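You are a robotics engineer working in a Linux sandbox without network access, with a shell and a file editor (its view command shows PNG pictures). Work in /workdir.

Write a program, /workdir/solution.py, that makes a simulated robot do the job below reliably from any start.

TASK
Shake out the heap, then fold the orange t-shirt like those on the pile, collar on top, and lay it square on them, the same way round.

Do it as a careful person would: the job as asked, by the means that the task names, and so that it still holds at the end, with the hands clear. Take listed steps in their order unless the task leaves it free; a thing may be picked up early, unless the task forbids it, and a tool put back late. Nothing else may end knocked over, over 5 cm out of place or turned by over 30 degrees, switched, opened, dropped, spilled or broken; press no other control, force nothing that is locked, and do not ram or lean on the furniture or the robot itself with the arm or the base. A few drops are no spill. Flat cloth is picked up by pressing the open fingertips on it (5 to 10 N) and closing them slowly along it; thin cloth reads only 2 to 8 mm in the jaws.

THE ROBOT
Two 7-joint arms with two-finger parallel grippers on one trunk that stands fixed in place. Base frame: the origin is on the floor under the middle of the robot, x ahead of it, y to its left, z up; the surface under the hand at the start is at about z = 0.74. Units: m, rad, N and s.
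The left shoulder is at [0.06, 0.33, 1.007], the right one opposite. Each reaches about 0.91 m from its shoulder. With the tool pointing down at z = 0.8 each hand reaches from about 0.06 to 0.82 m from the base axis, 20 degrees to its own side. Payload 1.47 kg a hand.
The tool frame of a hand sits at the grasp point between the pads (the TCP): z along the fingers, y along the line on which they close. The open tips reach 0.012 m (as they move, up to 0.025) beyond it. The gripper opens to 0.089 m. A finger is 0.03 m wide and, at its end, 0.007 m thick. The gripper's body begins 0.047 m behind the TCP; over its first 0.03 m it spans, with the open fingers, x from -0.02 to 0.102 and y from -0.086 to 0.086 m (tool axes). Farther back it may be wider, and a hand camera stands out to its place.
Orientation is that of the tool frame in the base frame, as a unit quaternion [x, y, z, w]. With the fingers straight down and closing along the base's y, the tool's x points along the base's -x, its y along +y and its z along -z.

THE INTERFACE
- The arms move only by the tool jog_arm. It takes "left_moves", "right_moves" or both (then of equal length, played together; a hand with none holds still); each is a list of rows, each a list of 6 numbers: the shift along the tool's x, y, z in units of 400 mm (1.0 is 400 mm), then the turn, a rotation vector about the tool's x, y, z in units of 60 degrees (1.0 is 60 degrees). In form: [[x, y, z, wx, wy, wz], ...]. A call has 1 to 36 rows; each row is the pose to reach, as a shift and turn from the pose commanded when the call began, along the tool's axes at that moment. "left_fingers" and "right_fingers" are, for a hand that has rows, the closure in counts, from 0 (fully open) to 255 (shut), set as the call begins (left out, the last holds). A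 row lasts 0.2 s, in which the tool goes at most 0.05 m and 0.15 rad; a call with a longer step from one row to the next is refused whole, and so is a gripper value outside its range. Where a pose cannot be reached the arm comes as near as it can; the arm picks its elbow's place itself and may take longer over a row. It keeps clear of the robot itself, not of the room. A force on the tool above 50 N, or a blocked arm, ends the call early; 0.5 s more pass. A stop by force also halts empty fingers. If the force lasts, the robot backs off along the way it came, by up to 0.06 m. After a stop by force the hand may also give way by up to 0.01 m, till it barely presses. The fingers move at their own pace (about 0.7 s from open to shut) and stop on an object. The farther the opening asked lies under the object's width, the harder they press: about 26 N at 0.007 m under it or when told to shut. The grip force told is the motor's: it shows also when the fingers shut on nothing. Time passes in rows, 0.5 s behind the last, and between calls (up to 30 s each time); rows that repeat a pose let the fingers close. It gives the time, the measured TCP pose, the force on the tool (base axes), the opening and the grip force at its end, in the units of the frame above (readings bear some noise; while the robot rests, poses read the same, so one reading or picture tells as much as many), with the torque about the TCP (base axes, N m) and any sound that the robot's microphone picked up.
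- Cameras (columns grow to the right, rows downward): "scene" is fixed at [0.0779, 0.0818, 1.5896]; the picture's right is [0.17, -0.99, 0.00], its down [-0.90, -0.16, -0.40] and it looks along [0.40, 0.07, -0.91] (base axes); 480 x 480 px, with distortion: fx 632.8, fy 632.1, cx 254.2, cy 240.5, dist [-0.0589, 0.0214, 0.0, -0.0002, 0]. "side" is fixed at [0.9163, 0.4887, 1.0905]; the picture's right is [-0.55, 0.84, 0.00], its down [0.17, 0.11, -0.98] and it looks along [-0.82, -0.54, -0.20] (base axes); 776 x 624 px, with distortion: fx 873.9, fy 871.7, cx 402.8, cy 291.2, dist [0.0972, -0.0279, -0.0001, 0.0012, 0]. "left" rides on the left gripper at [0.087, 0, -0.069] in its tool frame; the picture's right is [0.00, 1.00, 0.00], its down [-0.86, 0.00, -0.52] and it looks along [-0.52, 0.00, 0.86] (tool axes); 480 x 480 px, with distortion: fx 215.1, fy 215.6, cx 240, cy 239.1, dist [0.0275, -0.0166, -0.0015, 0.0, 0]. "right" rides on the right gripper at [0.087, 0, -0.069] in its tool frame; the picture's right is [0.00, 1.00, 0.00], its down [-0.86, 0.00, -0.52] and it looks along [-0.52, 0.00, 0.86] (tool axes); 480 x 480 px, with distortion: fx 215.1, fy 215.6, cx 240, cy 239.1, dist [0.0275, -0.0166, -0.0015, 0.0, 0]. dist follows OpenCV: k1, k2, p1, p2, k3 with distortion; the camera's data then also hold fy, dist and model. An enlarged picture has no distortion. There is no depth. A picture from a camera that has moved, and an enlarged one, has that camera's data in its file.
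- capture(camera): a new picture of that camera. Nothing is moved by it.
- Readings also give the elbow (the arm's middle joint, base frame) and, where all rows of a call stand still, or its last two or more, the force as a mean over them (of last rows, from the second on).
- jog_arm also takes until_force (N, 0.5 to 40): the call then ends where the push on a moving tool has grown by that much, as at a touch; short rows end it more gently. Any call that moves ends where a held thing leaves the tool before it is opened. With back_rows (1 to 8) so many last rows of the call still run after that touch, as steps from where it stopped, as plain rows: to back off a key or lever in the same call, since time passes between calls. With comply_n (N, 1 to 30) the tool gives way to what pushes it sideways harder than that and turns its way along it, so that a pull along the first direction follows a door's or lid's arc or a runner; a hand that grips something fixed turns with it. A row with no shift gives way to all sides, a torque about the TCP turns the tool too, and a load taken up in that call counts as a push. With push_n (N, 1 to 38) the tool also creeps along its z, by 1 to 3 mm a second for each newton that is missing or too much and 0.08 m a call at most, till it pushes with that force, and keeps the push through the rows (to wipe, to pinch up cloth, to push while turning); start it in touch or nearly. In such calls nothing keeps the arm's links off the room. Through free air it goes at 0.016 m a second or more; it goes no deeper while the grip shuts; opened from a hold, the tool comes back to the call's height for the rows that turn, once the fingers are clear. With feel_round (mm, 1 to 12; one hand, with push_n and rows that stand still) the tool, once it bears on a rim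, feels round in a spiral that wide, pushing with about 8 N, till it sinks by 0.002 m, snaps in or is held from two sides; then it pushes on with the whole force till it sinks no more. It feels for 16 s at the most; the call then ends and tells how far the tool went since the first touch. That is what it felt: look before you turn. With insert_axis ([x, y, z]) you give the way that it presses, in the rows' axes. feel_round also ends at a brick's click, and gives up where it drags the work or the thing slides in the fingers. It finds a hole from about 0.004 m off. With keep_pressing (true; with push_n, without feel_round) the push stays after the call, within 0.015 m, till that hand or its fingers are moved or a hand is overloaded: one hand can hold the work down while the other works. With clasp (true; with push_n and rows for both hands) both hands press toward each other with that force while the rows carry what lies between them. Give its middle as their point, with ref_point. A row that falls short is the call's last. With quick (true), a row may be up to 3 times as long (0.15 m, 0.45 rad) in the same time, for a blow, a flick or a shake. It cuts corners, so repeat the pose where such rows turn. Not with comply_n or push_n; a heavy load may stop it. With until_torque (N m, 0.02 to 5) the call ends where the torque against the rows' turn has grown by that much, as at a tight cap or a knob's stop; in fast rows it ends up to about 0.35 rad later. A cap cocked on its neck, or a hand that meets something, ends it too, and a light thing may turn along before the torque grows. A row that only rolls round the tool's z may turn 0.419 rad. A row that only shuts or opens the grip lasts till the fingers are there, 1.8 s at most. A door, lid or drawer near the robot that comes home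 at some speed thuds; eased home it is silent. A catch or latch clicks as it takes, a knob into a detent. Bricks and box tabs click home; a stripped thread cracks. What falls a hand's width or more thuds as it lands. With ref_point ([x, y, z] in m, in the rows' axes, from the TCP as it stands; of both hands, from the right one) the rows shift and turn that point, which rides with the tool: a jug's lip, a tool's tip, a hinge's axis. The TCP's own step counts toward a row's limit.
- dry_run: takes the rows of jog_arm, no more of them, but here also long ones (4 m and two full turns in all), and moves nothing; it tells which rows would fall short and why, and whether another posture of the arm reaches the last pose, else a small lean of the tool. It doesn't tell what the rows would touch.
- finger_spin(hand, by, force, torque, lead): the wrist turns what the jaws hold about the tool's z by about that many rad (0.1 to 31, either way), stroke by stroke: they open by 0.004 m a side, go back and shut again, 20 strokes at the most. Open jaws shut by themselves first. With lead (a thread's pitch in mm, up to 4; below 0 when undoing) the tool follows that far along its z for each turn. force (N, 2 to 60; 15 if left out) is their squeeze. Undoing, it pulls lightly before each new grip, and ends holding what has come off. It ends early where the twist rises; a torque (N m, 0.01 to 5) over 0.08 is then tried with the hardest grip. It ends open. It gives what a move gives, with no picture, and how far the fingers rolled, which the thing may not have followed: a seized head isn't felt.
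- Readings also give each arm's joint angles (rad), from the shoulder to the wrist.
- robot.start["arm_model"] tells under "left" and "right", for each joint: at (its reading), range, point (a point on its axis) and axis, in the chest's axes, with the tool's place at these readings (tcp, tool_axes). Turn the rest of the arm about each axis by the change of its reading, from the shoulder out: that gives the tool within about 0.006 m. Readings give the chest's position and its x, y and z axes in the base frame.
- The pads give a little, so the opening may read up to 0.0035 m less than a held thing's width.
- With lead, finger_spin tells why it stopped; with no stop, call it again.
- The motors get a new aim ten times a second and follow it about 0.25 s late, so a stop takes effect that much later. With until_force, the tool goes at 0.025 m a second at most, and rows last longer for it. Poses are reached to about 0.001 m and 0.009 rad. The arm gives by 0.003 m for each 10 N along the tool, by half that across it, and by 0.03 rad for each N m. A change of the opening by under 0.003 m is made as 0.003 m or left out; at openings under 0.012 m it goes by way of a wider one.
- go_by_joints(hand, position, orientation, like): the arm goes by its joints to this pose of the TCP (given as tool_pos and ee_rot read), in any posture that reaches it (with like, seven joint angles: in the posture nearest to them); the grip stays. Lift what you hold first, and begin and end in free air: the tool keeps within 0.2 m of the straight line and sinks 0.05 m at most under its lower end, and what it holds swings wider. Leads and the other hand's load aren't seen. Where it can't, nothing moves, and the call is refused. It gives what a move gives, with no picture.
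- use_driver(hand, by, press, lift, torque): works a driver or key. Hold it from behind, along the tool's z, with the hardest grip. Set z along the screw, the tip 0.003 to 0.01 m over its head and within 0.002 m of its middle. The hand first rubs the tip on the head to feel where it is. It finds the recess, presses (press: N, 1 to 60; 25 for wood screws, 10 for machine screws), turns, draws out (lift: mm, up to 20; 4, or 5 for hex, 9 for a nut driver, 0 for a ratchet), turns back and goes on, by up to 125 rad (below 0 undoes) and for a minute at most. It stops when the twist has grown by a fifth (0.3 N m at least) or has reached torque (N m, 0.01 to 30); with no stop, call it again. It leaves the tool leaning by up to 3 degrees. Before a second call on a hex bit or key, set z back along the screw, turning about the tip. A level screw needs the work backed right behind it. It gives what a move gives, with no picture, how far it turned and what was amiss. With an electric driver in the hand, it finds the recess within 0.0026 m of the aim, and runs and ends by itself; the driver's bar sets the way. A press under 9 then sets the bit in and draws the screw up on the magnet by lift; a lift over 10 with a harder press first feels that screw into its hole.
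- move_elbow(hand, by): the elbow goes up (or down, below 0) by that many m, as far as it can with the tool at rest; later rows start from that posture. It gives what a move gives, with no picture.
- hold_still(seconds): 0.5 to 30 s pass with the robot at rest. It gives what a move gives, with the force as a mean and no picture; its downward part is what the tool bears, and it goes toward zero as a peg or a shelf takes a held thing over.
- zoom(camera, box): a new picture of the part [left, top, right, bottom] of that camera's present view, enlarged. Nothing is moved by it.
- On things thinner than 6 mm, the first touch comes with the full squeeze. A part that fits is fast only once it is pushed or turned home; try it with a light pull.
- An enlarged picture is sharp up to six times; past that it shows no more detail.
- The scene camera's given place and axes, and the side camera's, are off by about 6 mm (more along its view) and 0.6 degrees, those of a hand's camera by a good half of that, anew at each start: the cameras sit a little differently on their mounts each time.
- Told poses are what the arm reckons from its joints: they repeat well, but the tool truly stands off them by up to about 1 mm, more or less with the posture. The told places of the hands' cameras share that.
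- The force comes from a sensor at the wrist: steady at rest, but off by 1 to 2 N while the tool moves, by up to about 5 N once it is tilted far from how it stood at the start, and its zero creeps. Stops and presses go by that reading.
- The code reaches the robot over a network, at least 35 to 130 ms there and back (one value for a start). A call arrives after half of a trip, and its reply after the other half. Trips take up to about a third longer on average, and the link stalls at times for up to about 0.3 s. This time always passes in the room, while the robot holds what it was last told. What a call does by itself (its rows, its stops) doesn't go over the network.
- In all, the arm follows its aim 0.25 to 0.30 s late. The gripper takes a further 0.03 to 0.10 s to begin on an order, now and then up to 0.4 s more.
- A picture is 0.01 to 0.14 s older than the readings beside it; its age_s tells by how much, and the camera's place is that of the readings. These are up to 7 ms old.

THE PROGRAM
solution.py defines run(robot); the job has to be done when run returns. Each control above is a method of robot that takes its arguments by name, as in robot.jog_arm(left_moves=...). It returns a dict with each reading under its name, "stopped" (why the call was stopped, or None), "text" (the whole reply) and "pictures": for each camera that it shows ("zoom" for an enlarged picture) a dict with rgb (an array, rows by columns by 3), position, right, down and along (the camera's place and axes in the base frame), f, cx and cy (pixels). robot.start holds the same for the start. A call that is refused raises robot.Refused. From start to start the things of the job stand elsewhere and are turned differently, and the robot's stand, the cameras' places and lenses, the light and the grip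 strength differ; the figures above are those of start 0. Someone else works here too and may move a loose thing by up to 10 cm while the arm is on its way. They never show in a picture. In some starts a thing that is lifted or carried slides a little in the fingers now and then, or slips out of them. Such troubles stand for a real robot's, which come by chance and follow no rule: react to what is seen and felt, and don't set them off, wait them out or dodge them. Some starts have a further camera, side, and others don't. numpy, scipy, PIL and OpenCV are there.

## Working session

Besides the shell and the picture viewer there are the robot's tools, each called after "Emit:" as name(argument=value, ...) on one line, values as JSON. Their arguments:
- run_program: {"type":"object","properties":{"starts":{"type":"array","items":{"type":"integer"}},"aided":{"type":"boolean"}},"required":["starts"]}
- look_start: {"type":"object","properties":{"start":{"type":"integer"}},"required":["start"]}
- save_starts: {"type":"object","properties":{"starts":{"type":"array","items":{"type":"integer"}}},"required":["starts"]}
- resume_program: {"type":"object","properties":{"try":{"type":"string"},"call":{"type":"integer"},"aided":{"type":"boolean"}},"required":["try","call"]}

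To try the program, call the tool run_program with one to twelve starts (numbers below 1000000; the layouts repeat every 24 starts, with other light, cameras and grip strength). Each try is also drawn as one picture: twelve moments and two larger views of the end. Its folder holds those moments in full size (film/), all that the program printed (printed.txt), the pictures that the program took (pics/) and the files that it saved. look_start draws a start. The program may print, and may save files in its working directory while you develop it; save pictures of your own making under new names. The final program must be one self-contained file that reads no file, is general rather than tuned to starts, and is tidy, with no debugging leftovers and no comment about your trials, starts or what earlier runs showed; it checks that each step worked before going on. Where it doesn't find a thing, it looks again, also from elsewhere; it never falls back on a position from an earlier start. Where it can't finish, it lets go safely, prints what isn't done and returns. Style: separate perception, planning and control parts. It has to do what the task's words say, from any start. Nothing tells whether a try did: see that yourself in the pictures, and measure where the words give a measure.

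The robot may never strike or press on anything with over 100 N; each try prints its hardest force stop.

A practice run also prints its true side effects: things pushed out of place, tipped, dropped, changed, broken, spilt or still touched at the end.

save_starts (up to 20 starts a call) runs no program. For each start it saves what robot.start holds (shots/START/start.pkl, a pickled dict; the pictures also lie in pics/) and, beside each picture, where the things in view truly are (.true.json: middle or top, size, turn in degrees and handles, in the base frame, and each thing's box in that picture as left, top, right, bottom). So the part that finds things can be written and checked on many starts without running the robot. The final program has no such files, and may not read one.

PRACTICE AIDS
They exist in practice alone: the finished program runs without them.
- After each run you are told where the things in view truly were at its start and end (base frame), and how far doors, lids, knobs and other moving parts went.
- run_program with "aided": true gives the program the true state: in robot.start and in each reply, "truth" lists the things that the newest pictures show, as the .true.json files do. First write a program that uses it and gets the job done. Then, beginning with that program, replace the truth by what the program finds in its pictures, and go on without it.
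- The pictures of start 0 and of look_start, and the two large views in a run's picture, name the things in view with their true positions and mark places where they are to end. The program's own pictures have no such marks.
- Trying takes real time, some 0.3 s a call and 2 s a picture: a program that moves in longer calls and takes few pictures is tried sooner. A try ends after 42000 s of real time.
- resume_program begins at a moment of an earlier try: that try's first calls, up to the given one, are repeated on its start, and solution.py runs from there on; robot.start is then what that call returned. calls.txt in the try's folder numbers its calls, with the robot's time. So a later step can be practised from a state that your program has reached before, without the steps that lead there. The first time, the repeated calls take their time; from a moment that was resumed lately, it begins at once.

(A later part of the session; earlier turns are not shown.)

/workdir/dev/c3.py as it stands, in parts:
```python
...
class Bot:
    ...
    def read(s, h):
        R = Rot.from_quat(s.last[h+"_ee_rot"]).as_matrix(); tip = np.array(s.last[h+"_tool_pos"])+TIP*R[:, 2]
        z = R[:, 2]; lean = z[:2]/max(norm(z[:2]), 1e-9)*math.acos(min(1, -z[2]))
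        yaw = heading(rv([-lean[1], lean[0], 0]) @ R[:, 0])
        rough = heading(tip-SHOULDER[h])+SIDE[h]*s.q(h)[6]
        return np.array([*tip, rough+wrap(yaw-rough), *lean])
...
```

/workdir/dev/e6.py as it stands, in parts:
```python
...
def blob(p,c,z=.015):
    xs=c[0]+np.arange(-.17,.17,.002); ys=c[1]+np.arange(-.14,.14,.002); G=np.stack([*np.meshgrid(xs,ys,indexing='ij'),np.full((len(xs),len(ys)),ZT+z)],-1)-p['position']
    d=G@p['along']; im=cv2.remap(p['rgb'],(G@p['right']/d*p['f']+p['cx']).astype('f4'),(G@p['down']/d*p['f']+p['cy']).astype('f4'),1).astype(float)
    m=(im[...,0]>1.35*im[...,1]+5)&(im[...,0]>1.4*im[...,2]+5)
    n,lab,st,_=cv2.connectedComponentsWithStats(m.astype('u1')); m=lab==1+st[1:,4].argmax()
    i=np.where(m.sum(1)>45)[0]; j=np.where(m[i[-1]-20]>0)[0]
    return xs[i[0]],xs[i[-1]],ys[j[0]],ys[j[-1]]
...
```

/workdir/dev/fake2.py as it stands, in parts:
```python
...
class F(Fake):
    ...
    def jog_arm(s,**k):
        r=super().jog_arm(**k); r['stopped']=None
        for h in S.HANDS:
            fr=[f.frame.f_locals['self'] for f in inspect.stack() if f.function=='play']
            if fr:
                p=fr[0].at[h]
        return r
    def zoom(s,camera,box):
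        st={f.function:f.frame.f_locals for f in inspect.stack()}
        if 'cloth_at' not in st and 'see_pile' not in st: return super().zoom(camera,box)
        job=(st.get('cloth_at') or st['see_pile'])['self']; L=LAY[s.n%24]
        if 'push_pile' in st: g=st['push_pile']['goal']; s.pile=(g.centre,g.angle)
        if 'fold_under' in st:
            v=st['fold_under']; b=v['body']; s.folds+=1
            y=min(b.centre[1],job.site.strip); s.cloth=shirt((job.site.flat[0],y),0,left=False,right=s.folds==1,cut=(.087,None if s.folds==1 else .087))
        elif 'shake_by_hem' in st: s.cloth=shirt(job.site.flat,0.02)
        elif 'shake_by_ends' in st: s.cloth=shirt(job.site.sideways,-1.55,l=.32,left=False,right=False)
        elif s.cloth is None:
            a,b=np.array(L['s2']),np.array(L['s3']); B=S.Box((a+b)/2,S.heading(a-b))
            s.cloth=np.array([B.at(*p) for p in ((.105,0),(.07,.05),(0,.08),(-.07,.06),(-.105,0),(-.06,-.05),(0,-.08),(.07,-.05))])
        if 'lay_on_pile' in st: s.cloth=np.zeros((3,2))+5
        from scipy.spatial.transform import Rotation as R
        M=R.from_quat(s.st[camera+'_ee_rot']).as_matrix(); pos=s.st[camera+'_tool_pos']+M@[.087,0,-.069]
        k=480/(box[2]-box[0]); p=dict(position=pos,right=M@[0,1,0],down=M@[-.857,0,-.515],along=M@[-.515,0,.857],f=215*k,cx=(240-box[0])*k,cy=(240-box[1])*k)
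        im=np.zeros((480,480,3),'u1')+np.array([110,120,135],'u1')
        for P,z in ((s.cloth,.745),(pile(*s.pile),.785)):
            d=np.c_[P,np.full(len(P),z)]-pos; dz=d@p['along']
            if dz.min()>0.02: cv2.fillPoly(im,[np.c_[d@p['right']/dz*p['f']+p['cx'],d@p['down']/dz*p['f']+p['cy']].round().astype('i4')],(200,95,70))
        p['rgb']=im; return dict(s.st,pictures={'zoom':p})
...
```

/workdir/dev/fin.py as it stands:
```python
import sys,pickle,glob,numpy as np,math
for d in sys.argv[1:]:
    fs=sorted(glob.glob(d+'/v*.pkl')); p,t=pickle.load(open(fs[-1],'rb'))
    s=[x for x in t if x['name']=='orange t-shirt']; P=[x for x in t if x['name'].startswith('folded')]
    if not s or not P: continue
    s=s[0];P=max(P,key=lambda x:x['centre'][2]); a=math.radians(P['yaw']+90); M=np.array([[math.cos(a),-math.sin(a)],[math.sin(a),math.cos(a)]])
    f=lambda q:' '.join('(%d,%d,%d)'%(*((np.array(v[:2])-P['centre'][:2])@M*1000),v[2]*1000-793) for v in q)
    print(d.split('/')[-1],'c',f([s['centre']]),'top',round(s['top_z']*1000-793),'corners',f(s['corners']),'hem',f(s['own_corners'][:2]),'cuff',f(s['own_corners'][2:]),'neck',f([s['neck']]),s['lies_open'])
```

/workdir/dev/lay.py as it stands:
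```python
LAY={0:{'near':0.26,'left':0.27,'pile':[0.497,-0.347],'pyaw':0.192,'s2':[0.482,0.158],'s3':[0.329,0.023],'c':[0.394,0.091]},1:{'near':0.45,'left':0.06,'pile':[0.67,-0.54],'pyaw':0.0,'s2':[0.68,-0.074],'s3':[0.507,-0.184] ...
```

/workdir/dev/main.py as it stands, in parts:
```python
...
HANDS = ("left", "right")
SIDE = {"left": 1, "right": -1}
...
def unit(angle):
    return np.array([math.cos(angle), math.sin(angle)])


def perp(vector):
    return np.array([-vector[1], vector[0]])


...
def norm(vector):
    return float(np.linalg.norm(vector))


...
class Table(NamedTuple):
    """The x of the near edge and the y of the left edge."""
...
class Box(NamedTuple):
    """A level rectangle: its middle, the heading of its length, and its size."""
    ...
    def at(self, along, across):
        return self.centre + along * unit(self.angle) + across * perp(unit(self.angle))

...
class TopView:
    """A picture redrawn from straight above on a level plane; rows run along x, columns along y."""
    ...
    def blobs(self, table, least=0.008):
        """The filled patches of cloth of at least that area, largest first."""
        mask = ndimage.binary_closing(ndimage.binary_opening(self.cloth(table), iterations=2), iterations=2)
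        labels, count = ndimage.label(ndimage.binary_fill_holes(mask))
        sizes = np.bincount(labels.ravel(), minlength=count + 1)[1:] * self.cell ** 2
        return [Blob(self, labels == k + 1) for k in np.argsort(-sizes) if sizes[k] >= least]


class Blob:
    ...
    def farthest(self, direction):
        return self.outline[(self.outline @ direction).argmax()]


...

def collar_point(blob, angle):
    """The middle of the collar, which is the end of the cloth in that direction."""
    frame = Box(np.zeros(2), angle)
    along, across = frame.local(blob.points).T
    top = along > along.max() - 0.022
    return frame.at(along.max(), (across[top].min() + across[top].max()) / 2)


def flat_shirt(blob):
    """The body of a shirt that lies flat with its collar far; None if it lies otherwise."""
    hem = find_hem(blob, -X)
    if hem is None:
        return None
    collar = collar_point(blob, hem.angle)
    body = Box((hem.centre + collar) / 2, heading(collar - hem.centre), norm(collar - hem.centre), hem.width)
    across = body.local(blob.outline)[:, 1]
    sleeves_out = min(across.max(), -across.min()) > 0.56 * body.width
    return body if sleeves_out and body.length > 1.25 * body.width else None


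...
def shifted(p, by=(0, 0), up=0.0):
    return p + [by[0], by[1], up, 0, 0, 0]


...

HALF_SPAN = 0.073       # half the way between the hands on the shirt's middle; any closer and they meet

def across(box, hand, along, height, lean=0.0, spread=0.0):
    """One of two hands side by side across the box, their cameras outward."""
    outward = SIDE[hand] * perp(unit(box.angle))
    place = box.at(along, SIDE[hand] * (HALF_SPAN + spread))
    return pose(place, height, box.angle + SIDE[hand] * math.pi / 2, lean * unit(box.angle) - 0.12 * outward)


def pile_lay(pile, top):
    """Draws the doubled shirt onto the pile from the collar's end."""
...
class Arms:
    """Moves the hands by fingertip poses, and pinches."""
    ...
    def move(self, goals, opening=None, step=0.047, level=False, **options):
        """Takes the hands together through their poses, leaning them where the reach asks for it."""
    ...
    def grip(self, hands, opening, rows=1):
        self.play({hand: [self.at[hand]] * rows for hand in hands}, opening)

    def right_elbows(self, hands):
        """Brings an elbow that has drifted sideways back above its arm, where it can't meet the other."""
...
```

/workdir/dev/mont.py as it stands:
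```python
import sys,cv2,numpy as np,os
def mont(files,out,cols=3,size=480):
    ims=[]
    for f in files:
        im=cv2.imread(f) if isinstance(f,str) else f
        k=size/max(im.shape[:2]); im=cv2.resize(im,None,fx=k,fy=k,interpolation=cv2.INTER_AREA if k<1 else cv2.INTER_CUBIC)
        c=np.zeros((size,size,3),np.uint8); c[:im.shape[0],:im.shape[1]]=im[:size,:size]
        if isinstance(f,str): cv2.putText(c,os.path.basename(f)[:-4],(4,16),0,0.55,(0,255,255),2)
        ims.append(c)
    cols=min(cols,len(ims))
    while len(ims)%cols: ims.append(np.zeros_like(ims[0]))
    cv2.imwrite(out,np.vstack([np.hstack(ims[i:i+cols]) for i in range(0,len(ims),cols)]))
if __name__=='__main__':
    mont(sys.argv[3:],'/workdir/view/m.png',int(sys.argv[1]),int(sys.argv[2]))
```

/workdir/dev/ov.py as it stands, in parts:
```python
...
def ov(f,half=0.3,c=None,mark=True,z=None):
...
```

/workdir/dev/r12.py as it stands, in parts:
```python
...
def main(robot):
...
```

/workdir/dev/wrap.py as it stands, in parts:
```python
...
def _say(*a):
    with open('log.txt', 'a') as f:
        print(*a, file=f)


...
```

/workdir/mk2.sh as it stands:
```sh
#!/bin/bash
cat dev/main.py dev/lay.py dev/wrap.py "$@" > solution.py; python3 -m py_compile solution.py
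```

View /workdir/view/m.png

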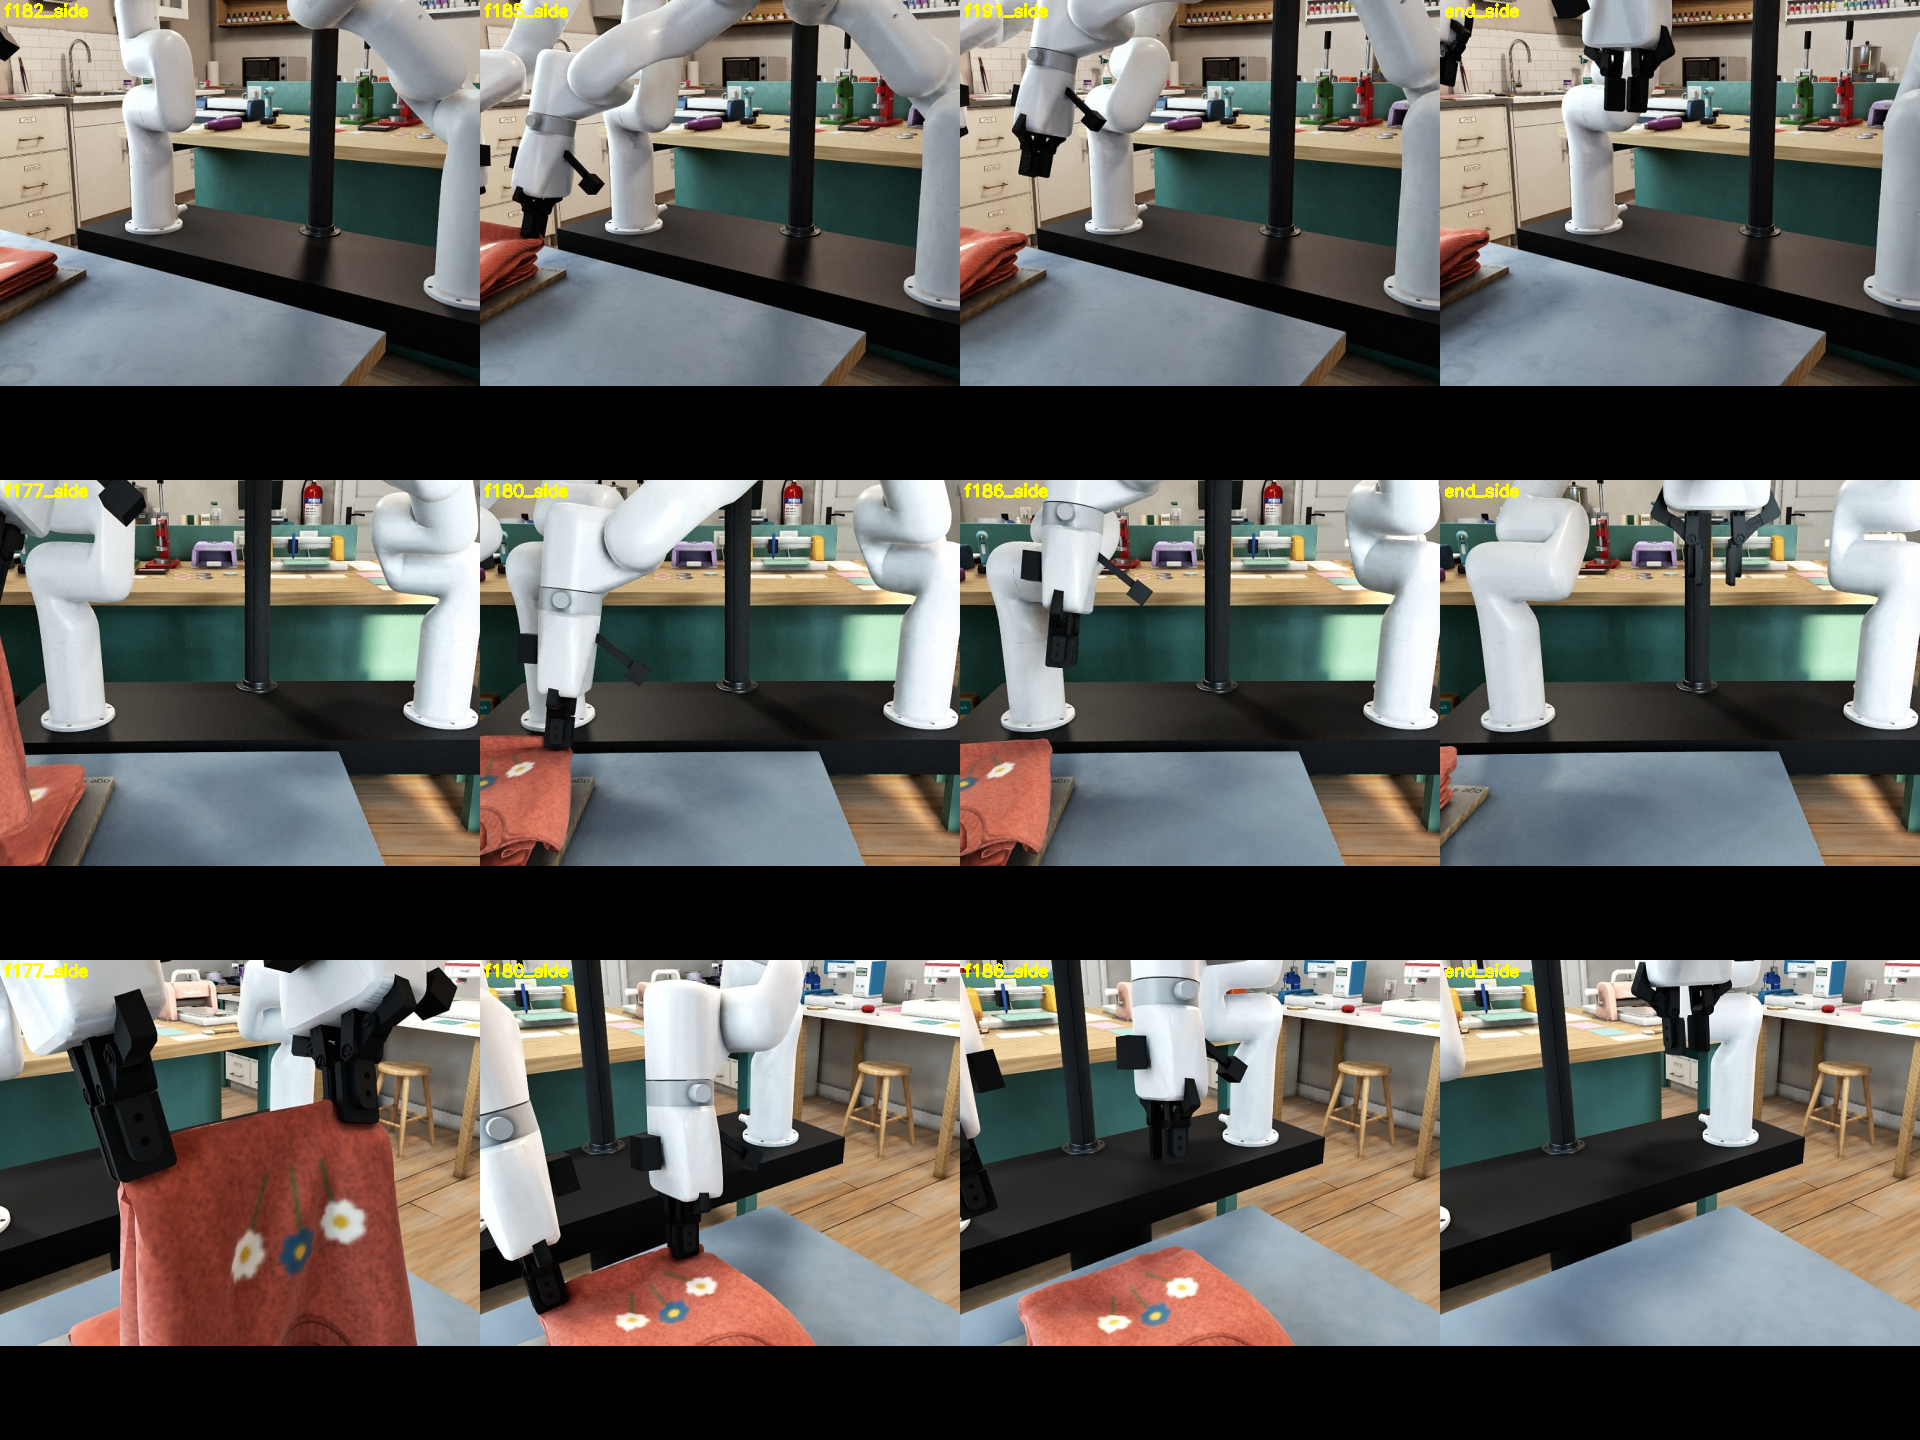

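```bash
cd /workdir && sed -i "s/r\['text'\]\[:260\].replace('\\\\n', ' ')/' '.join(l for l in r['text'].splitlines() if not l.startswith(('left_', 'right_', 't:', 'chest')))[:300]/" dev/wrap.py && grep -n "STOP" dev/wrap.py; for n in 5 8 14 16 0 13 2; do echo == $n; grep -E "plan_site|find_table|shake_by_ends/(move|grip|shake)" runs/016_start$n/log.txt | sed 's/EXPERIMENT.//;s/shake_by_ends//;s/\.0,/,/g' | cut -c1-200; done; grep -E "push_pile|lay_on" runs/016_start4/log.txt | sed 's/EXPERIMENT.//' | cut -c1-200 | tail -6; python3 dev/mont.py 4 480 runs/016_start{5,8,14,2}/end_scene.jpg runs/016_start{5,8,14,2}/end_side.jpg
```

```text
55:                _say('   STOP', r['stopped'], '|', ' '.join(l for l in r['text'].splitlines() if not l.startswith(('left_', 'right_', 't:', 'chest')))[:300])
== 5
  = find_table Table(near=np.float64(0.40800000000000025), left=np.float64(0.21800000000000108)) []
  = plan_site Site(sideways=array([0.623     , 0.01587191]), flat=array([0.443, 0.   ]), strip=0.0) [('box', [0.631, -0.444], [0.17, 0.221, 0.183])]
8 t19 /move  |L [0.722, 0.233, 0.994] F[0, 0, 0.0] g88.8 q3 0.0 q7 -0.4 |R [0.561, -0.056, 0.995] F[0, 0, 0.0] g88.8 q3 0.9 q7 -2.4
15 t33 /move  |L [0.575, 0.197, 1.162] F[1, -4, -1.0] g3.6 q3 -0.1 q7 0.5 |R [0.576, -0.198, 1.163] F[0, 5, -1.0] g4.8 q3 -0.1 q7 -2.2
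18 t34 /shake  |L [0.576, 0.197, 1.161] F[1, -4, -1.0] g3.6 q3 -0.1 q7 0.5 |R [0.576, -0.198, 1.161] F[1, 5, -1.0] g4.8 q3 -0.1 q7 -2.2
21 t39 /move  |L [0.441, -0.196, 0.818] F[17, 1, 1.0] g3.2 q3 0.1 q7 0.4 |R [0.811, -0.215, 0.812] F[-16, -1, 1.0] g4.0 q3 -0.1 q7 -2.0
24 t42 /grip  |L [0.456, -0.191, 0.823] F[1, 0, 1.0] g30.4 q3 0.1 q7 0.5 |R [0.807, -0.219, 0.809] F[0, 0, 0.0] g30.0 q3 -0.1 q7 -2.0
== 8
  = find_table Table(near=np.float64(0.30000000000000016), left=np.float64(0.11600000000000099)) []
  = plan_site Site(sideways=array([0.54      , 0.00569222]), flat=array([ 0.335, -0.069]), strip=0.0) [('box', [0.535, -0.47], [0.336, 0.221, 0.183])]
8 t20 /move  |L [0.614, 0.065, 0.994] F[-0, 0, -0.0] g88.8 q3 0.2 q7 -0.3 |R [0.423, -0.181, 0.994] F[0, -1, -0.0] g88.8 q3 -0.2 q7 -2.5
14 t28 /move  |L [0.493, 0.131, 1.162] F[0, -2, -1.0] g4.0 q3 0.1 q7 0.7 |R [0.493, -0.269, 1.162] F[0, 3, -0.0] g3.6 q3 -0.3 q7 -2.2
17 t30 /shake  |L [0.493, 0.131, 1.165] F[0, -2, -0.0] g4.0 q3 0.1 q7 0.7 |R [0.493, -0.268, 1.162] F[0, 2, 0.0] g3.6 q3 -0.3 q7 -2.2
20 t35 /move  |L [0.352, -0.208, 0.813] F[11, 1, -0.0] g4.0 q3 0.3 q7 0.6 |R [0.735, -0.224, 0.81] F[-11, -1, 1.0] g3.6 q3 -0.3 q7 -2.1
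23 t39 /grip  |L [0.366, -0.203, 0.814] F[2, 1, -0.0] g30.0 q3 0.3 q7 0.6 |R [0.731, -0.227, 0.804] F[-1, -1, -0.0] g29.2 q3 -0.3 q7 -2.1
== 14
  = find_table Table(near=np.float64(0.29100000000000015), left=np.float64(0.11600000000000099)) []
  = plan_site Site(sideways=array([ 0.54      , -0.00092476]), flat=array([ 0.326, -0.069]), strip=0.0) [('box', [0.501, -0.467], [-0.283, 0.212, 0.176])]
8 t18 /move  |L [0.552, 0.02, 0.994] F[0, -0, 0.0] g88.8 q3 -0.1 q7 -0.5 |R [0.361, -0.194, 0.994] F[0, 0, -0.0] g88.8 q3 -0.5 q7 -2.1
14 t27 /move  |L [0.492, 0.129, 1.165] F[0, -5, -0.0] g4.4 q3 -0.3 q7 0.8 |R [0.493, -0.268, 1.164] F[-0, 4, -0.0] g3.6 q3 -0.6 q7 -2.1
17 t29 /shake  |L [0.492, 0.13, 1.164] F[0, -4, -0.0] g4.4 q3 -0.3 q7 0.8 |R [0.493, -0.267, 1.164] F[-0, 4, -0.0] g3.6 q3 -0.6 q7 -2.1
20 t34 /move  |L [0.356, -0.213, 0.815] F[15, 1, 0.0] g4.4 q3 -0.2 q7 0.3 |R [0.735, -0.231, 0.811] F[-15, -1, 0.0] g3.2 q3 -0.7 q7 -2.2
23 t38 /grip  |L [0.372, -0.208, 0.819] F[0, -0, 0.0] g30.0 q3 -0.2 q7 0.4 |R [0.73, -0.232, 0.809] F[-0, 0, -0.0] g30.0 q3 -0.7 q7 -2.2
== 16
  = find_table Table(near=np.float64(0.2490000000000001), left=np.float64(0.17000000000000104)) []
  = plan_site Site(sideways=array([0.54      , 0.06636753]), flat=array([ 0.3  , -0.015]), strip=0.0) [('box', [0.494, -0.404], [0.285, 0.219, 0.181])]
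8 t19 /move  |L [0.561, 0.186, 0.994] F[0, -0, 0.0] g88.9 q3 0.2 q7 -0.4 |R [0.384, -0.081, 0.994] F[0, 0, -0.0] g88.9 q3 -0.2 q7 -2.4
14 t31 /move  |L [0.493, 0.184, 1.162] F[0, -3, 0.0] g4.6 q3 0.2 q7 0.5 |R [0.493, -0.214, 1.162] F[0, 3, -1.0] g3.5 q3 -0.3 q7 -2.1
17 t33 /shake  |L [0.493, 0.185, 1.162] F[0, -3, -0.0] g4.6 q3 0.2 q7 0.5 |R [0.494, -0.214, 1.161] F[0, 2, -2.0] g3.5 q3 -0.3 q7 -2.1
20 t38 /move  |L [0.351, -0.148, 0.815] F[12, -0, -0.0] g3.8 q3 0.5 q7 0.4 |R [0.736, -0.164, 0.812] F[-11, -1, 0.0] g3.2 q3 -0.3 q7 -2.0
23 t41 /grip  |L [0.366, -0.145, 0.82] F[2, -1, 0.0] g30.1 q3 0.5 q7 0.4 |R [0.732, -0.166, 0.809] F[-1, -0, -0.0] g30.1 q3 -0.3 q7 -2.0
== 0
  = find_table Table(near=np.float64(0.2520000000000001), left=np.float64(0.27200000000000113)) []
  = plan_site Site(sideways=array([0.54      , 0.11601606]), flat=array([0.3       , 0.03601606]), strip=0.0) [('box', [0.498, -0.349], [0.209, 0.224, 0.185])]
8 t18 /move  |L [0.479, 0.235, 0.994] F[0, 0, -0.0] g88.9 q3 -0.2 q7 -0.3 |R [0.315, -0.056, 0.994] F[-0, 0, 0.0] g88.9 q3 0.4 q7 -2.5
14 t27 /move  |L [0.493, 0.236, 1.163] F[0, -2, -1.0] g3.2 q3 -0.2 q7 0.5 |R [0.494, -0.164, 1.163] F[-0, 2, -1.0] g3.6 q3 0.2 q7 -2.1
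17 t29 /shake  |L [0.493, 0.236, 1.163] F[1, -2, -1.0] g3.2 q3 -0.1 q7 0.5 |R [0.494, -0.164, 1.163] F[0, 2, -0.0] g3.6 q3 0.2 q7 -2.1
20 t34 /move  |L [0.348, -0.098, 0.812] F[9, 2, 0.0] g3.2 q3 0.1 q7 0.0 |R [0.736, -0.114, 0.81] F[-9, -0, 1.0] g3.2 q3 0.2 q7 -1.7
23 t36 /grip  |L [0.348, -0.097, 0.812] F[0, 1, 1.0] g30.2 q3 0.1 q7 0.0 |R [0.736, -0.115, 0.809] F[-0, 1, 0.0] g29.9 q3 0.2 q7 -1.7
26 t39 /move  |L [0.346, 0.149, 0.98] F[0, 1, 1.0] g30.2 q3 -0.2 q7 0.3 |R [0.64, -0.214, 1.014] F[-0, -0, 0.0] g29.9 q3 0.3 q7 -1.8
== 13
  = find_table Table(near=np.float64(0.30000000000000016), left=np.float64(0.11300000000000088)) []
  = plan_site Site(sideways=array([ 0.54      , -0.00447752]), flat=array([ 0.335, -0.072]), strip=0.0) [('box', [0.547, -0.484], [-0.404, 0.218, 0.181])]
8 t19 /move  |L [0.573, 0.076, 0.995] F[0, 0, -0.0] g88.9 q3 0.3 q7 0.2 |R [0.446, -0.243, 0.994] F[0, -0, -0.0] g88.9 q3 -0.7 q7 -2.9
15 t30 /move  |L [0.493, 0.127, 1.162] F[-1, -1, -0.0] g5.1 q3 0.2 q7 0.7 |R [0.494, -0.271, 1.162] F[0, 0, -0.0] g3.1 q3 -0.0 q7 -2.3
18 t32 /shake/move  |L [0.494, 0.145, 1.162] F[-1, -3, -0.0] g5.1 q3 0.2 q7 0.7 |R [0.494, -0.288, 1.162] F[-0, 2, -0.0] g3.1 q3 -0.1 q7 -2.4
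21 t34 /shake  |L [0.493, 0.145, 1.162] F[-1, -2, -0.0] g5.1 q3 0.2 q7 0.7 |R [0.494, -0.288, 1.162] F[-0, 2, -1.0] g3.1 q3 -0.1 q7 -2.4
24 t39 /move  |L [0.329, -0.221, 0.813] F[3, 1, -1.0] g5.1 q3 0.4 q7 0.7 |R [0.756, -0.235, 0.814] F[-4, 0, 0.0] g3.1 q3 0.0 q7 -2.0
27 t41 /grip  |L [0.328, -0.22, 0.813] F[-1, 1, -1.0] g30.4 q3 0.4 q7 0.7 |R [0.756, -0.235, 0.814] F[0, -0, -0.0] g30.4 q3 0.0 q7 -2.0
28 t44 /move  |L [0.323, 0.028, 0.981] F[-1, 0, -1.0] g30.4 q3 0.3 q7 0.4 |R [0.657, -0.335, 1.015] F[0, -0, -0.0] g30.4 q3 0.0 q7 -2.1
== 2
  = find_table Table(near=np.float64(0.3540000000000002), left=np.float64(0.1190000000000011)) []
  = plan_site Site(sideways=array([0.569     , 0.00738546]), flat=array([ 0.389, -0.066]), strip=0.0) [('box', [0.554, -0.483], [-0.532, 0.222, 0.183])]
8 t19 /move  |L [0.575, 0.068, 0.994] F[-0, 0, -0.0] g88.8 q3 0.4 q7 -0.3 |R [0.388, -0.178, 0.994] F[-0, -0, 0.0] g88.8 q3 -0.5 q7 -2.3
14 t28 /move  |L [0.521, 0.132, 1.164] F[0, -6, -0.0] g3.9 q3 0.2 q7 0.7 |R [0.522, -0.262, 1.163] F[-0, 6, -0.0] g4.5 q3 -0.6 q7 -2.2
17 t29 /shake  |L [0.521, 0.132, 1.163] F[0, -6, 1.0] g3.9 q3 0.2 q7 0.7 |R [0.522, -0.262, 1.163] F[-0, 7, -1.0] g4.5 q3 -0.6 q7 -2.2
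20 t34 /move  |L [0.389, -0.204, 0.816] F[18, 1, 0.0] g3.6 q3 0.4 q7 0.6 |R [0.762, -0.223, 0.81] F[-18, -1, 1.0] g3.9 q3 -0.6 q7 -2.2
23 t36 /grip  |L [0.374, -0.208, 0.813] F[4, 0, -0.0] g30.0 q3 0.4 q7 0.6 |R [0.761, -0.224, 0.81] F[-4, -0, 0.0] g30.3 q3 -0.6 q7 -2.2
24 t39 /move  |L [0.374, 0.04, 0.981] F[-0, 1, 0.0] g29.7 q3 0.3 q7 0.3 |R [0.66, -0.32, 1.012] F[0, 0, 0.0] g30.0 q3 -0.8 q7 -2.3
178 t185 lay_on_pile/pinch/move  |L [0.467, 0.094, 0.767] F[-0.0, 0.0, 4.0] g40.3 q3 0.2 q7 2.0 |R [0.473, -0.057, 0.768] F[-1.0, -0.0, 4.0] g40.3 q3 0.5 q7 2.2
179 t191 lay_on_pile/pinch/grip  |L [0.467, 0.094, 0.767] F[-1.0, 1.0, 6.0] g4.5 q3 0.2 q7 2.0 |R [0.474, -0.056, 0.769] F[0.0, 0.0, 6.0] g6.4 q3 0.5 q7 2.2
182 t195 lay_on_pile/move  |L [0.491, -0.277, 1.064] F[0.0, -0.0, -0.0] g3.9 q3 0.3 q7 3.1 |R [0.54, -0.429, 1.065] F[0.0, -0.0, 0.0] g5.3 q3 -0.0 q7 0.8
185 t198 lay_on_pile/move  |L [0.289, -0.349, 0.843] F[-0.0, 0.0, 0.0] g3.9 q3 -0.6 q7 3.1 |R [0.327, -0.498, 0.838] F[1.0, 0.0, -0.0] g5.3 q3 -0.2 q7 0.3
    self.lay_on_pile(strip)
  File "solution.py", line 717, in lay_on_pile
```

```bash
cd /workdir
for n in 0 4 7 9 13; do echo == $n; grep -E "flat_shirt|plan_site|fold_under/(pinch_in_line/pinch/grip|move|grip)" runs/016_start$n/log.txt | sed 's/EXPERIMENT.fold_sides.fold_under//;s/\.0,/,/g;s/ q3 [-0-9.]* q7 [-0-9.]*//g;s/pinch_in_line.//' | cut -c1-170 | head -11; python3 - <<E
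import pickle
for v in (6,7):
    t=[x for x in pickle.load(open('runs/016_start$n/v0%d.pkl'%v,'rb'))[1] if x['name']=='orange t-shirt'][0]; print(v,t['neck'],t['own_corners'][:2])
E
done
```

```text
== 0
  = plan_site Site(sideways=array([0.54      , 0.11601606]), flat=array([0.3       , 0.03601606]), strip=0.0) [('box', [0.498, -0.349], [0.209, 0.224, 0.185])]
  = flat_shirt ('box', [0.485, 0.031], [0.007, 0.425, 0.308]) []
70 t92 /pinch/grip  |L [0.305, 0.117, 0.767] F[-0, 2, 8.0] g3.6
82 t101 /pinch/grip  |R [0.626, 0.122, 0.769] F[0, 0, 6.0] g3.6
85 t105 /move  |L [0.302, 0.13, 0.781] F[-0, 1, 1.0] g3.6 |R [0.628, 0.12, 0.783] F[0, -0, 0.0] g3.6
88 t107 /move  |R [0.626, 0.123, 0.773] F[0, -0, 2.0] g3.6
91 t108 /grip  |R [0.626, 0.122, 0.772] F[-0, 0, 2.0] g19.4
94 t111 /move  |R [0.506, -0.18, 0.963] F[0, 0, 0.0] g19.4
97 t112 /move  |L [0.304, 0.13, 0.776] F[-0, 0, 0.0] g3.6
100 t114 /grip  |L [0.304, 0.13, 0.776] F[-0, 0, 0.0] g19.4
103 t116 /move  |L [0.303, 0.166, 0.845] F[-0, 1, 0.0] g19.4
6 [0.682, 0.031, 0.742] [[0.267, 0.182, 0.746], [0.275, -0.112, 0.746]]
7 [0.678, 0.055, 0.742] [[0.257, 0.095, 0.742], [0.266, -0.096, 0.747]]
== 4
  = plan_site Site(sideways=array([ 0.54, -0.02]), flat=array([ 0.3  , -0.066]), strip=0.0) [('box', [0.413, -0.529], [0.291, 0.22, 0.182])]
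  = flat_shirt ('box', [0.493, -0.056], [0.044, 0.421, 0.302]) []
74 t96 /pinch/grip  |L [0.313, 0.02, 0.767] F[0, 1, 9.0] g4.5
86 t104 /pinch/grip  |R [0.633, 0.039, 0.768] F[-1, -1, 6.0] g3.6
89 t107 /move  |L [0.305, 0.088, 0.78] F[1, -0, -0.0] g3.9 |R [0.631, 0.093, 0.784] F[0, -0, 0.0] g3.6
92 t108 /move  |R [0.629, 0.096, 0.772] F[0, -1, 1.0] g3.6
95 t110 /grip  |R [0.629, 0.096, 0.772] F[-0, -0, 0.0] g19.6
98 t113 /move  |R [0.512, -0.262, 0.964] F[-0, -0, 0.0] g19.6
101 t114 /move  |L [0.308, 0.089, 0.774] F[0, 0, 0.0] g3.9
104 t115 /grip  |L [0.308, 0.089, 0.774] F[0, 0, 0.0] g19.9
107 t116 /move  |L [0.306, 0.125, 0.844] F[0, 0, 0.0] g19.9
6 [0.694, -0.062, 0.742] [[0.278, 0.083, 0.742], [0.287, -0.211, 0.742]]
7 [0.686, 0.017, 0.742] [[0.268, 0.034, 0.742], [0.283, -0.144, 0.742]]
== 7
  = plan_site Site(sideways=array([0.54      , 0.03442695]), flat=array([ 0.3  , -0.069]), strip=0.0) [('box', [0.434, -0.421], [-0.149, 0.218, 0.18])]
  = flat_shirt ('box', [0.494, -0.07], [-0.01, 0.407, 0.318]) []
67 t101 /pinch/grip  |L [0.325, 0.017, 0.767] F[-1, 2, 9.0] g4.0
82 t111 /pinch/grip  |R [0.631, 0.013, 0.766] F[-1, -0, 6.0] g3.6
85 t115 /move  |L [0.322, 0.098, 0.781] F[0, 0, 0.0] g4.0 |R [0.632, 0.082, 0.784] F[-0, -0, -0.0] g3.6
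88 t117 /move  |R [0.631, 0.085, 0.772] F[0, -1, 1.0] g3.6
91 t118 /grip  |R [0.63, 0.085, 0.772] F[0, -0, 0.0] g19.6
94 t122 /move  |R [0.511, -0.286, 0.965] F[0, -0, 0.0] g19.6
97 t124 /move  |L [0.323, 0.1, 0.775] F[0, 0, 0.0] g4.0
100 t125 /grip  |L [0.323, 0.1, 0.775] F[0, 0, 0.0] g19.9
103 t127 /move  |L [0.324, 0.135, 0.844] F[0, 0, 0.0] g19.9
6 [0.686, -0.066, 0.742] [[0.288, 0.073, 0.742], [0.287, -0.216, 0.742]]
7 [0.684, 0.033, 0.742] [[0.266, 0.073, 0.747], [0.285, -0.139, 0.742]]
== 9
  = plan_site Site(sideways=array([ 0.54, -0.02]), flat=array([ 0.3  , -0.012]), strip=0.0) [('box', [0.484, -0.482], [-0.034, 0.218, 0.18])]
  = flat_shirt ('box', [0.48, 0.003], [0.072, 0.41, 0.315]) []
79 t94 /pinch/grip  |L [0.301, 0.073, 0.768] F[0, -0, 9.0] g3.5
91 t102 /pinch/grip  |R [0.61, 0.096, 0.767] F[0, 0, 5.0] g3.5
94 t106 /move  |L [0.296, 0.087, 0.781] F[-0, -0, -0.0] g3.5 |R [0.611, 0.096, 0.783] F[-0, 0, 0.0] g3.5
97 t108 /move  |R [0.608, 0.098, 0.77] F[-0, -0, 1.0] g3.5
100 t109 /grip  |R [0.608, 0.098, 0.77] F[-0, 0, 1.0] g19.7
103 t113 /move  |R [0.49, -0.202, 0.963] F[-0, 0, 0.0] g19.7
106 t114 /move  |L [0.298, 0.088, 0.775] F[0, -0, 0.0] g3.5
109 t115 /grip  |L [0.298, 0.088, 0.775] F[0, -0, 0.0] g19.7
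112 t116 /move  |L [0.296, 0.124, 0.844] F[0, -0, -0.0] g19.7
6 [0.684, 0.009, 0.742] [[0.269, 0.146, 0.742], [0.297, -0.161, 0.741]]
7 [0.682, 0.048, 0.742] [[0.261, 0.044, 0.742], [0.294, -0.142, 0.742]]
== 13
  = plan_site Site(sideways=array([ 0.54      , -0.00447752]), flat=array([ 0.335, -0.072]), strip=0.0) [('box', [0.547, -0.484], [-0.404, 0.218, 0.181])]
  = flat_shirt ('box', [0.516, -0.074], [-0.003, 0.429, 0.3]) []
69 t98 /pinch/grip  |L [0.333, 0.012, 0.769] F[0, -1, 6.0] g4.7
82 t111 /pinch/grip  |R [0.664, 0.013, 0.767] F[1, 0, 4.0] g3.9
85 t114 /move  |L [0.33, 0.098, 0.782] F[-1, 0, -1.0] g4.3 |R [0.663, 0.085, 0.784] F[0, -0, -0.0] g3.9
88 t115 /move  |R [0.662, 0.086, 0.772] F[0, -1, 2.0] g3.9
91 t116 /grip  |R [0.661, 0.086, 0.772] F[0, -0, 0.0] g19.9
94 t120 /move  |R [0.544, -0.287, 0.963] F[0, 0, 0.0] g19.9
97 t121 /move  |L [0.332, 0.099, 0.777] F[-1, 0, 0.0] g4.3
100 t123 /grip  |L [0.332, 0.099, 0.776] F[-1, 0, -1.0] g19.5
103 t124 /move  |L [0.332, 0.134, 0.846] F[-1, 0, -1.0] g19.5
6 [0.718, -0.059, 0.742] [[0.304, 0.081, 0.742], [0.299, -0.22, 0.741]]
7 [0.719, 0.049, 0.742] [[0.3, 0.053, 0.75], [0.308, -0.133, 0.742]]
```

```bash
cd /workdir && python3 - <<'E'
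s=open('dev/main.py').read()
old=s[s.index("def collar_point"):s.index("def flat_shirt")]
new='''def collar_point(blob, angle):
    """Midway between the collar's two tips, which end the cloth in about that direction."""
    for _ in range(2):
        left, right = (blob.farthest(unit(angle + side * 0.2)) for side in (1, -1))
        if norm(left - right) > 0.06:
            return (left + right) / 2
        angle -= 0.15 * np.sign((left - blob.centre) @ perp(unit(angle)))
    return (left + right) / 2


'''
s=s.replace(old,new)
s=s.replace('''HALF_SPAN = 0.073       # half the way between the hands on the shirt's middle; any closer and they meet''','''HALF_SPAN, HALF_TILT = 0.05, 0.28''')
s=s.replace("lean * unit(box.angle) - 0.12 * outward","lean * unit(box.angle) - HALF_TILT * outward")
open('dev/main.py','w').write(s)
E
cat > /tmp/v.py <<'E'
import sys,pickle,glob
sys.path.insert(0,'/workdir/dev')
from main import *; from lay import LAY
for n in (0,4,7,9,13):
  L=LAY[n]; T=Table(L['near'],L['left']); o=[]
  for v in (6,7,8):
    p,t=pickle.load(open(f'/workdir/runs/016_start{n}/v0{v}.pkl','rb')); t=[x for x in t if x['name']=='orange t-shirt'][0]; c=np.array(t['centre'][:2]); b=TopView(p,c-.33,c+.33,.005).blobs(T)[0]
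    o.append([np.round((collar_point(b,a)-t['neck'][:2])*1000).astype(int).tolist() for a in (-.12,0,.12)])
  print(n,o)
E
python3 /tmp/v.py
cat > dev/x17.py <<'E'
def EXPERIMENT(robot):
    global HALF_SPAN, HALF_TILT
    robot.film = False
    if robot.start['t'] > 1:
        r = robot.jog_arm(left_moves=[[0] * 6], right_moves=[[0] * 6], left_fingers=169, right_fingers=169)
        _say(r['text'])
        return
    arms = Arms(robot)
    for HALF_SPAN, HALF_TILT in ((0.06, 0.2), (0.05, 0.26), (0.04, 0.33), (0.03, 0.38)):
        _say('SPAN', HALF_SPAN, HALF_TILT)
        try:
            strip = Box(np.array([0.55, -0.03]), 0.0)
            g = {h: across(strip, h, 0, 0.13) for h in HANDS}
            arms.move({h: shifted(p, SIDE[h] * 0.08 * Y, 0.1) for h, p in g.items()}, 0.04)
            arms.move(g, step=0.02)
            arms.right_elbows(HANDS)
            arms.grip(HANDS, 0.0)
            path = pile_lay(Box(np.array([0.55, -0.28]), PA, 0.22, 0.18), 0.12)
            arms.move({h: [shifted(arms.at[h], up=0.2), path[h][0]] for h in HANDS})
            arms.move(path)
            arms.move({h: shifted(arms.at[h], SIDE[h] * 0.05 * Y, 0.1) for h in HANDS})
        except Trouble as e:
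            _say('FAIL', e)
PA = 0.0
VARIANTS = {0: dict(PA=0.2), 4: dict(PA=-0.2)}
E
./mk2.sh dev/x17.py; python3 dev/fake2.py 0
```

```text
0 [[[14, 0], [14, 0], [14, 0]], [[16, 2], [16, 2], [16, 2]], [[15, 1], [15, 1], [15, 1]]]
4 [[[8, 9], [8, 9], [8, 9]], [[9, 9], [9, 9], [9, 9]], [[12, 7], [12, 7], [12, 7]]]
7 [[[9, 3], [9, 3], [9, 3]], [[10, 2], [10, 2], [10, 2]], [[11, 3], [11, 3], [11, 3]]]
9 [[[-1, 3], [-1, 3], [-1, 3]], [[-17, -106], [-1, 3], [-1, 3]], [[2, 4], [2, 4], [2, 4]]]
13 [[[10, -1], [10, -1], [10, -1]], [[12, -2], [12, -2], [12, -2]], [[10, -3], [10, -3], [10, -3]]]
0 87 ok
```

Emit:
run_program(starts=[0,4], aided=true)

```text
start 0: the program ran to its end; ended at 72 s after 27 calls; force stops 0; side effects: none; picture: runs/017_start0/film.png
truly, at the start (base frame, m): orange t-shirt middle [0.394, 0.091, 0.772], its own corners (two of the hem, then the upper outer ends) [[0.414, 0.014, 0.741], [0.392, 0.084, 0.741], [0.482, 0.158, 0.741], [0.329, 0.023, 0.741]], the middle of its top edge [0.401, 0.178, 0.745], 21% lying open; folded orange t-shirt middle [0.497, -0.347, 0.783], turned -79.0 degrees; folded orange t-shirt middle [0.495, -0.351, 0.762], turned -80.0 degrees
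truly, at the end (base frame, m): orange t-shirt middle [0.394, 0.091, 0.772], its own corners (two of the hem, then the upper outer ends) [[0.414, 0.014, 0.741], [0.392, 0.084, 0.741], [0.482, 0.158, 0.741], [0.329, 0.023, 0.741]], the middle of its top edge [0.401, 0.178, 0.745], 21% lying open; folded orange t-shirt middle [0.497, -0.347, 0.783], turned -79.0 degrees; folded orange t-shirt middle [0.495, -0.351, 0.762], turned -80.0 degrees; pile board middle [0.492, -0.351, 0.746], turned -80.0 degrees

start 4: the program ran to its end; ended at 70 s after 28 calls; force stops 0; side effects: none; picture: runs/017_start4/film.png
truly, at the start (base frame, m): orange t-shirt middle [0.378, -0.086, 0.772], its own corners (two of the hem, then the upper outer ends) [[0.394, -0.164, 0.741], [0.376, -0.094, 0.741], [0.469, -0.023, 0.741], [0.31, -0.152, 0.741]], the middle of its top edge [0.388, 0.0, 0.745], 20% lying open; folded orange t-shirt middle [0.415, -0.535, 0.783], turned -74.0 degrees
truly, at the end (base frame, m): orange t-shirt middle [0.378, -0.086, 0.772], its own corners (two of the hem, then the upper outer ends) [[0.394, -0.164, 0.741], [0.376, -0.094, 0.741], [0.469, -0.023, 0.741], [0.31, -0.152, 0.741]], the middle of its top edge [0.388, 0.0, 0.745], 20% lying open; folded orange t-shirt middle [0.415, -0.535, 0.783], turned -74.0 degrees; pile board middle [0.41, -0.539, 0.746], turned -75.0 degrees
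```

Emit:
resume_program(try="016_start14", call=22, aided=true)

```text
start 14: the program ran to its end; ended at 38 s after 3 calls; force stops 0; side effects: fair tee is still touched; picture: runs/018_start14/film.png
truly, at the start (base frame, m): orange t-shirt middle [0.463, -0.087, 0.772], its own corners (two of the hem, then the upper outer ends) [[0.448, -0.165, 0.741], [0.458, -0.093, 0.741], [0.57, -0.062, 0.741], [0.375, -0.122, 0.741]], the middle of its top edge [0.504, -0.011, 0.745], 21% lying open; folded orange t-shirt middle [0.509, -0.467, 0.783], turned -107.0 degrees; folded orange t-shirt middle [0.505, -0.469, 0.762], turned -108.0 degrees; pile board middle [0.503, -0.468, 0.746], turned -108.0 degrees
truly, at the end (base frame, m): orange t-shirt middle [0.541, -0.189, 0.759], its own corners (two of the hem, then the upper outer ends) [[0.679, -0.03, 0.742], [0.387, -0.048, 0.746], [0.376, -0.214, 0.777], [0.747, -0.242, 0.763]], the middle of its top edge [0.531, -0.244, 0.742], 50% lying open; folded orange t-shirt middle [0.509, -0.467, 0.783], turned -107.0 degrees; pile board middle [0.503, -0.468, 0.746], turned -108.0 degrees; folded orange t-shirt middle [0.505, -0.469, 0.762], turned -108.0 degrees
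```

```bash
cd /workdir; ls -l --time-style=full-iso runs/017_start0/{solution.py,log.txt} runs/018_start14/{solution.py,log.txt} | cut -c30-; stat -c '%w %n' runs/017_start0 runs/018_start14; grep -vE "^(left|right)_(mean|moment|ee|grip)" runs/018_start14/log.txt | cut -c1-600; for n in 0 4; do sed 's/EXPERIMENT.//;s/\.0,/,/g' runs/017_start$n/log.txt | cut -c1-230 | grep -E "SPAN|STOP|FAIL|REFUS|F\[[^]]*[3-9]"; done;  sed 's/EXPERIMENT.//;s/\.0,/,/g' runs/017_start0/log.txt | tail -9; python3 -c "
import pickle;s=pickle.load(open('shots/0/start.pkl','rb'));print([j['range'] for j in s['arm_model']['left']['joints']] if 'joints' in s['arm_model']['left'] else s['arm_model']['left'])"
```

```text
0 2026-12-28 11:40:14.919215729 +0000 runs/017_start0/log.txt
4 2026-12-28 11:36:56.418912400 +0000 runs/017_start0/solution.py
6 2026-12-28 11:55:11.318261342 +0000 runs/018_start14/log.txt
4 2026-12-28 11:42:00.805022811 +0000 runs/018_start14/solution.py
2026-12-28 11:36:56.413094822 +0000 runs/017_start0
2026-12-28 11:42:00.797107580 +0000 runs/018_start14
layout 1 None
1 t38 EXPERIMENT  |L [0.372, -0.208, 0.819] F[0.0, 0.0, 0.0] g30.0 q3 -0.2 q7 0.4 |R [0.73, -0.233, 0.809] F[-0.0, 0.0, -0.0] g30.0 q3 -0.7 q7 -2.2
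   STOP None | left hand out of reach, approached as far as the arm can: row 1 (row 1: the arm can't take that pose from this posture; short by 0.0 m and 0.087 rad) left joints allow a turn about the tool's z of: [5.061, -2.793] right joints allow a turn about the tool's z of: [2.618, -0.873]
t: 37.7
left_tool_pos: [0.3718, -0.2078, 0.819]
left_force: [0.1, 0.1, 0.0]
left_finger_gap: 0.03
left_joint angles: [1.22, 0.503, -0.169, 1.97, 1.086, 0.293, 0.361]
left_elbow: [0.1322, 0.1581, 1.2391]
left hand out of reach, approached as far as the arm can: row 1 (row 1: the arm can't take that pose from this posture; short by 0.0 m and 0.087 rad)
right_tool_pos: [0.7297, -0.2326, 0.809]
right_force: [-0.2, 0.2, -0.2]
right_finger_gap: 0.03
right_joint angles: [0.49, 1.054, -0.667, 1.042, 0.6, 1.264, -2.236]
right_elbow: [0.3181, -0.2288, 1.1162]
left joints allow a turn about the tool's z of: [5.061, -2.793]
right joints allow a turn about the tool's z of: [2.618, -0.873]
chest position: [-0.0001, 0.0002, 1.0068]
chest axes: [[1.0, 0.0, 0.0], [0.0, 1.0, 0.0], [0.0, 0.0, 1.0]]
END ok
SPAN 0.06 0.2
SPAN 0.05 0.26
SPAN 0.04 0.33
SPAN 0.03 0.38
SPAN 0.06 0.2
SPAN 0.05 0.26
SPAN 0.04 0.33
SPAN 0.03 0.38
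19 t56 move  |L [0.435, -0.204, 1.004] F[-0, 0, 0.0] g0.0 q3 -0.2 q7 2.7 |R [0.455, -0.4, 1.003] F[0, 0, 0.0] g0.0 q3 -0.1 q7 0.8
SPAN 0.03 0.38
20 t59 move  |L [0.55, 0.087, 0.993] F[0, 1, -0.0] g40.0 q3 -0.4 q7 1.7 |R [0.55, -0.15, 0.993] F[0, 0, 0.0] g40.0 q3 0.2 q7 1.6
21 t62 move  |L [0.551, 0.008, 0.892] F[0, 1, 0.0] g40.0 q3 -0.3 q7 1.6 |R [0.55, -0.068, 0.893] F[0, 0, 0.0] g40.0 q3 0.3 q7 1.7
22 t63 grip  |L [0.551, 0.008, 0.892] F[0, 1, 0.0] g0.0 q3 -0.3 q7 1.6 |R [0.55, -0.068, 0.893] F[0, -0, 0.0] g0.0 q3 0.3 q7 1.7
23 t66 move  |L [0.65, -0.214, 1.128] F[-1, 0, 0.0] g0.0 q3 -0.4 q7 2.4 |R [0.671, -0.297, 1.131] F[0, 0, 1.0] g0.0 q3 0.1 q7 1.2
24 t69 move  |L [0.437, -0.26, 0.904] F[-0, 0, 0.0] g0.0 q3 -0.4 q7 2.6 |R [0.453, -0.341, 0.903] F[-0, -0, -0.0] g0.0 q3 0.0 q7 0.8
25 t71 move  |L [0.437, -0.211, 1.004] F[-1, 0, 0.0] g0.0 q3 -0.5 q7 2.6 |R [0.454, -0.392, 1.003] F[0, 0, 0.0] g0.0 q3 -0.1 q7 0.8
END ok
{'at': [1.07792, -0.66968, -0.83723, 2.24467, -0.4866, 1.40551, -2.69269], 'range': [[-3.05433, 3.05433], [-2.02458, 2.05949], [-3.05433, 3.05433], [-0.05236, 3.15905], [-3.05433, 3.05433], [-1.65806, 3.10669], [-3.05433, 3.05433]], 'point': [[0.06, 0.33, 0.0], [0.06, 0.33, 0.0], [-0.0261, 0.4902, 0.2297], [0.0213, 0.4844, 0.2515], [0.3516, 0.3656, 0.2628], [0.3516, 0.3656, 0.2628], [0.4201, 0.3327, 0.1658]], 'axis': [[0.0, 0.0, -1.0], [0.8809, 0.4732, 0.0], [0.2938, -0.5468, -0.784], [0.3142, 0.8299, -0.4611], [-0.8887, 0.4279, 0.1645], [0.4338, 0.901, 0.0002], [-0.0002, -0.0001, 1.0]], 'slides': [False, False, False, False, False, False, False], 'tcp': [0.4201, 0.3327, 0.016], 'tool_axes': [[-1.0, -0.0002, -0.0002], [-0.0002, 1.0, 0.0001], [0.0002, 0.0001, -1.0]]}
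```

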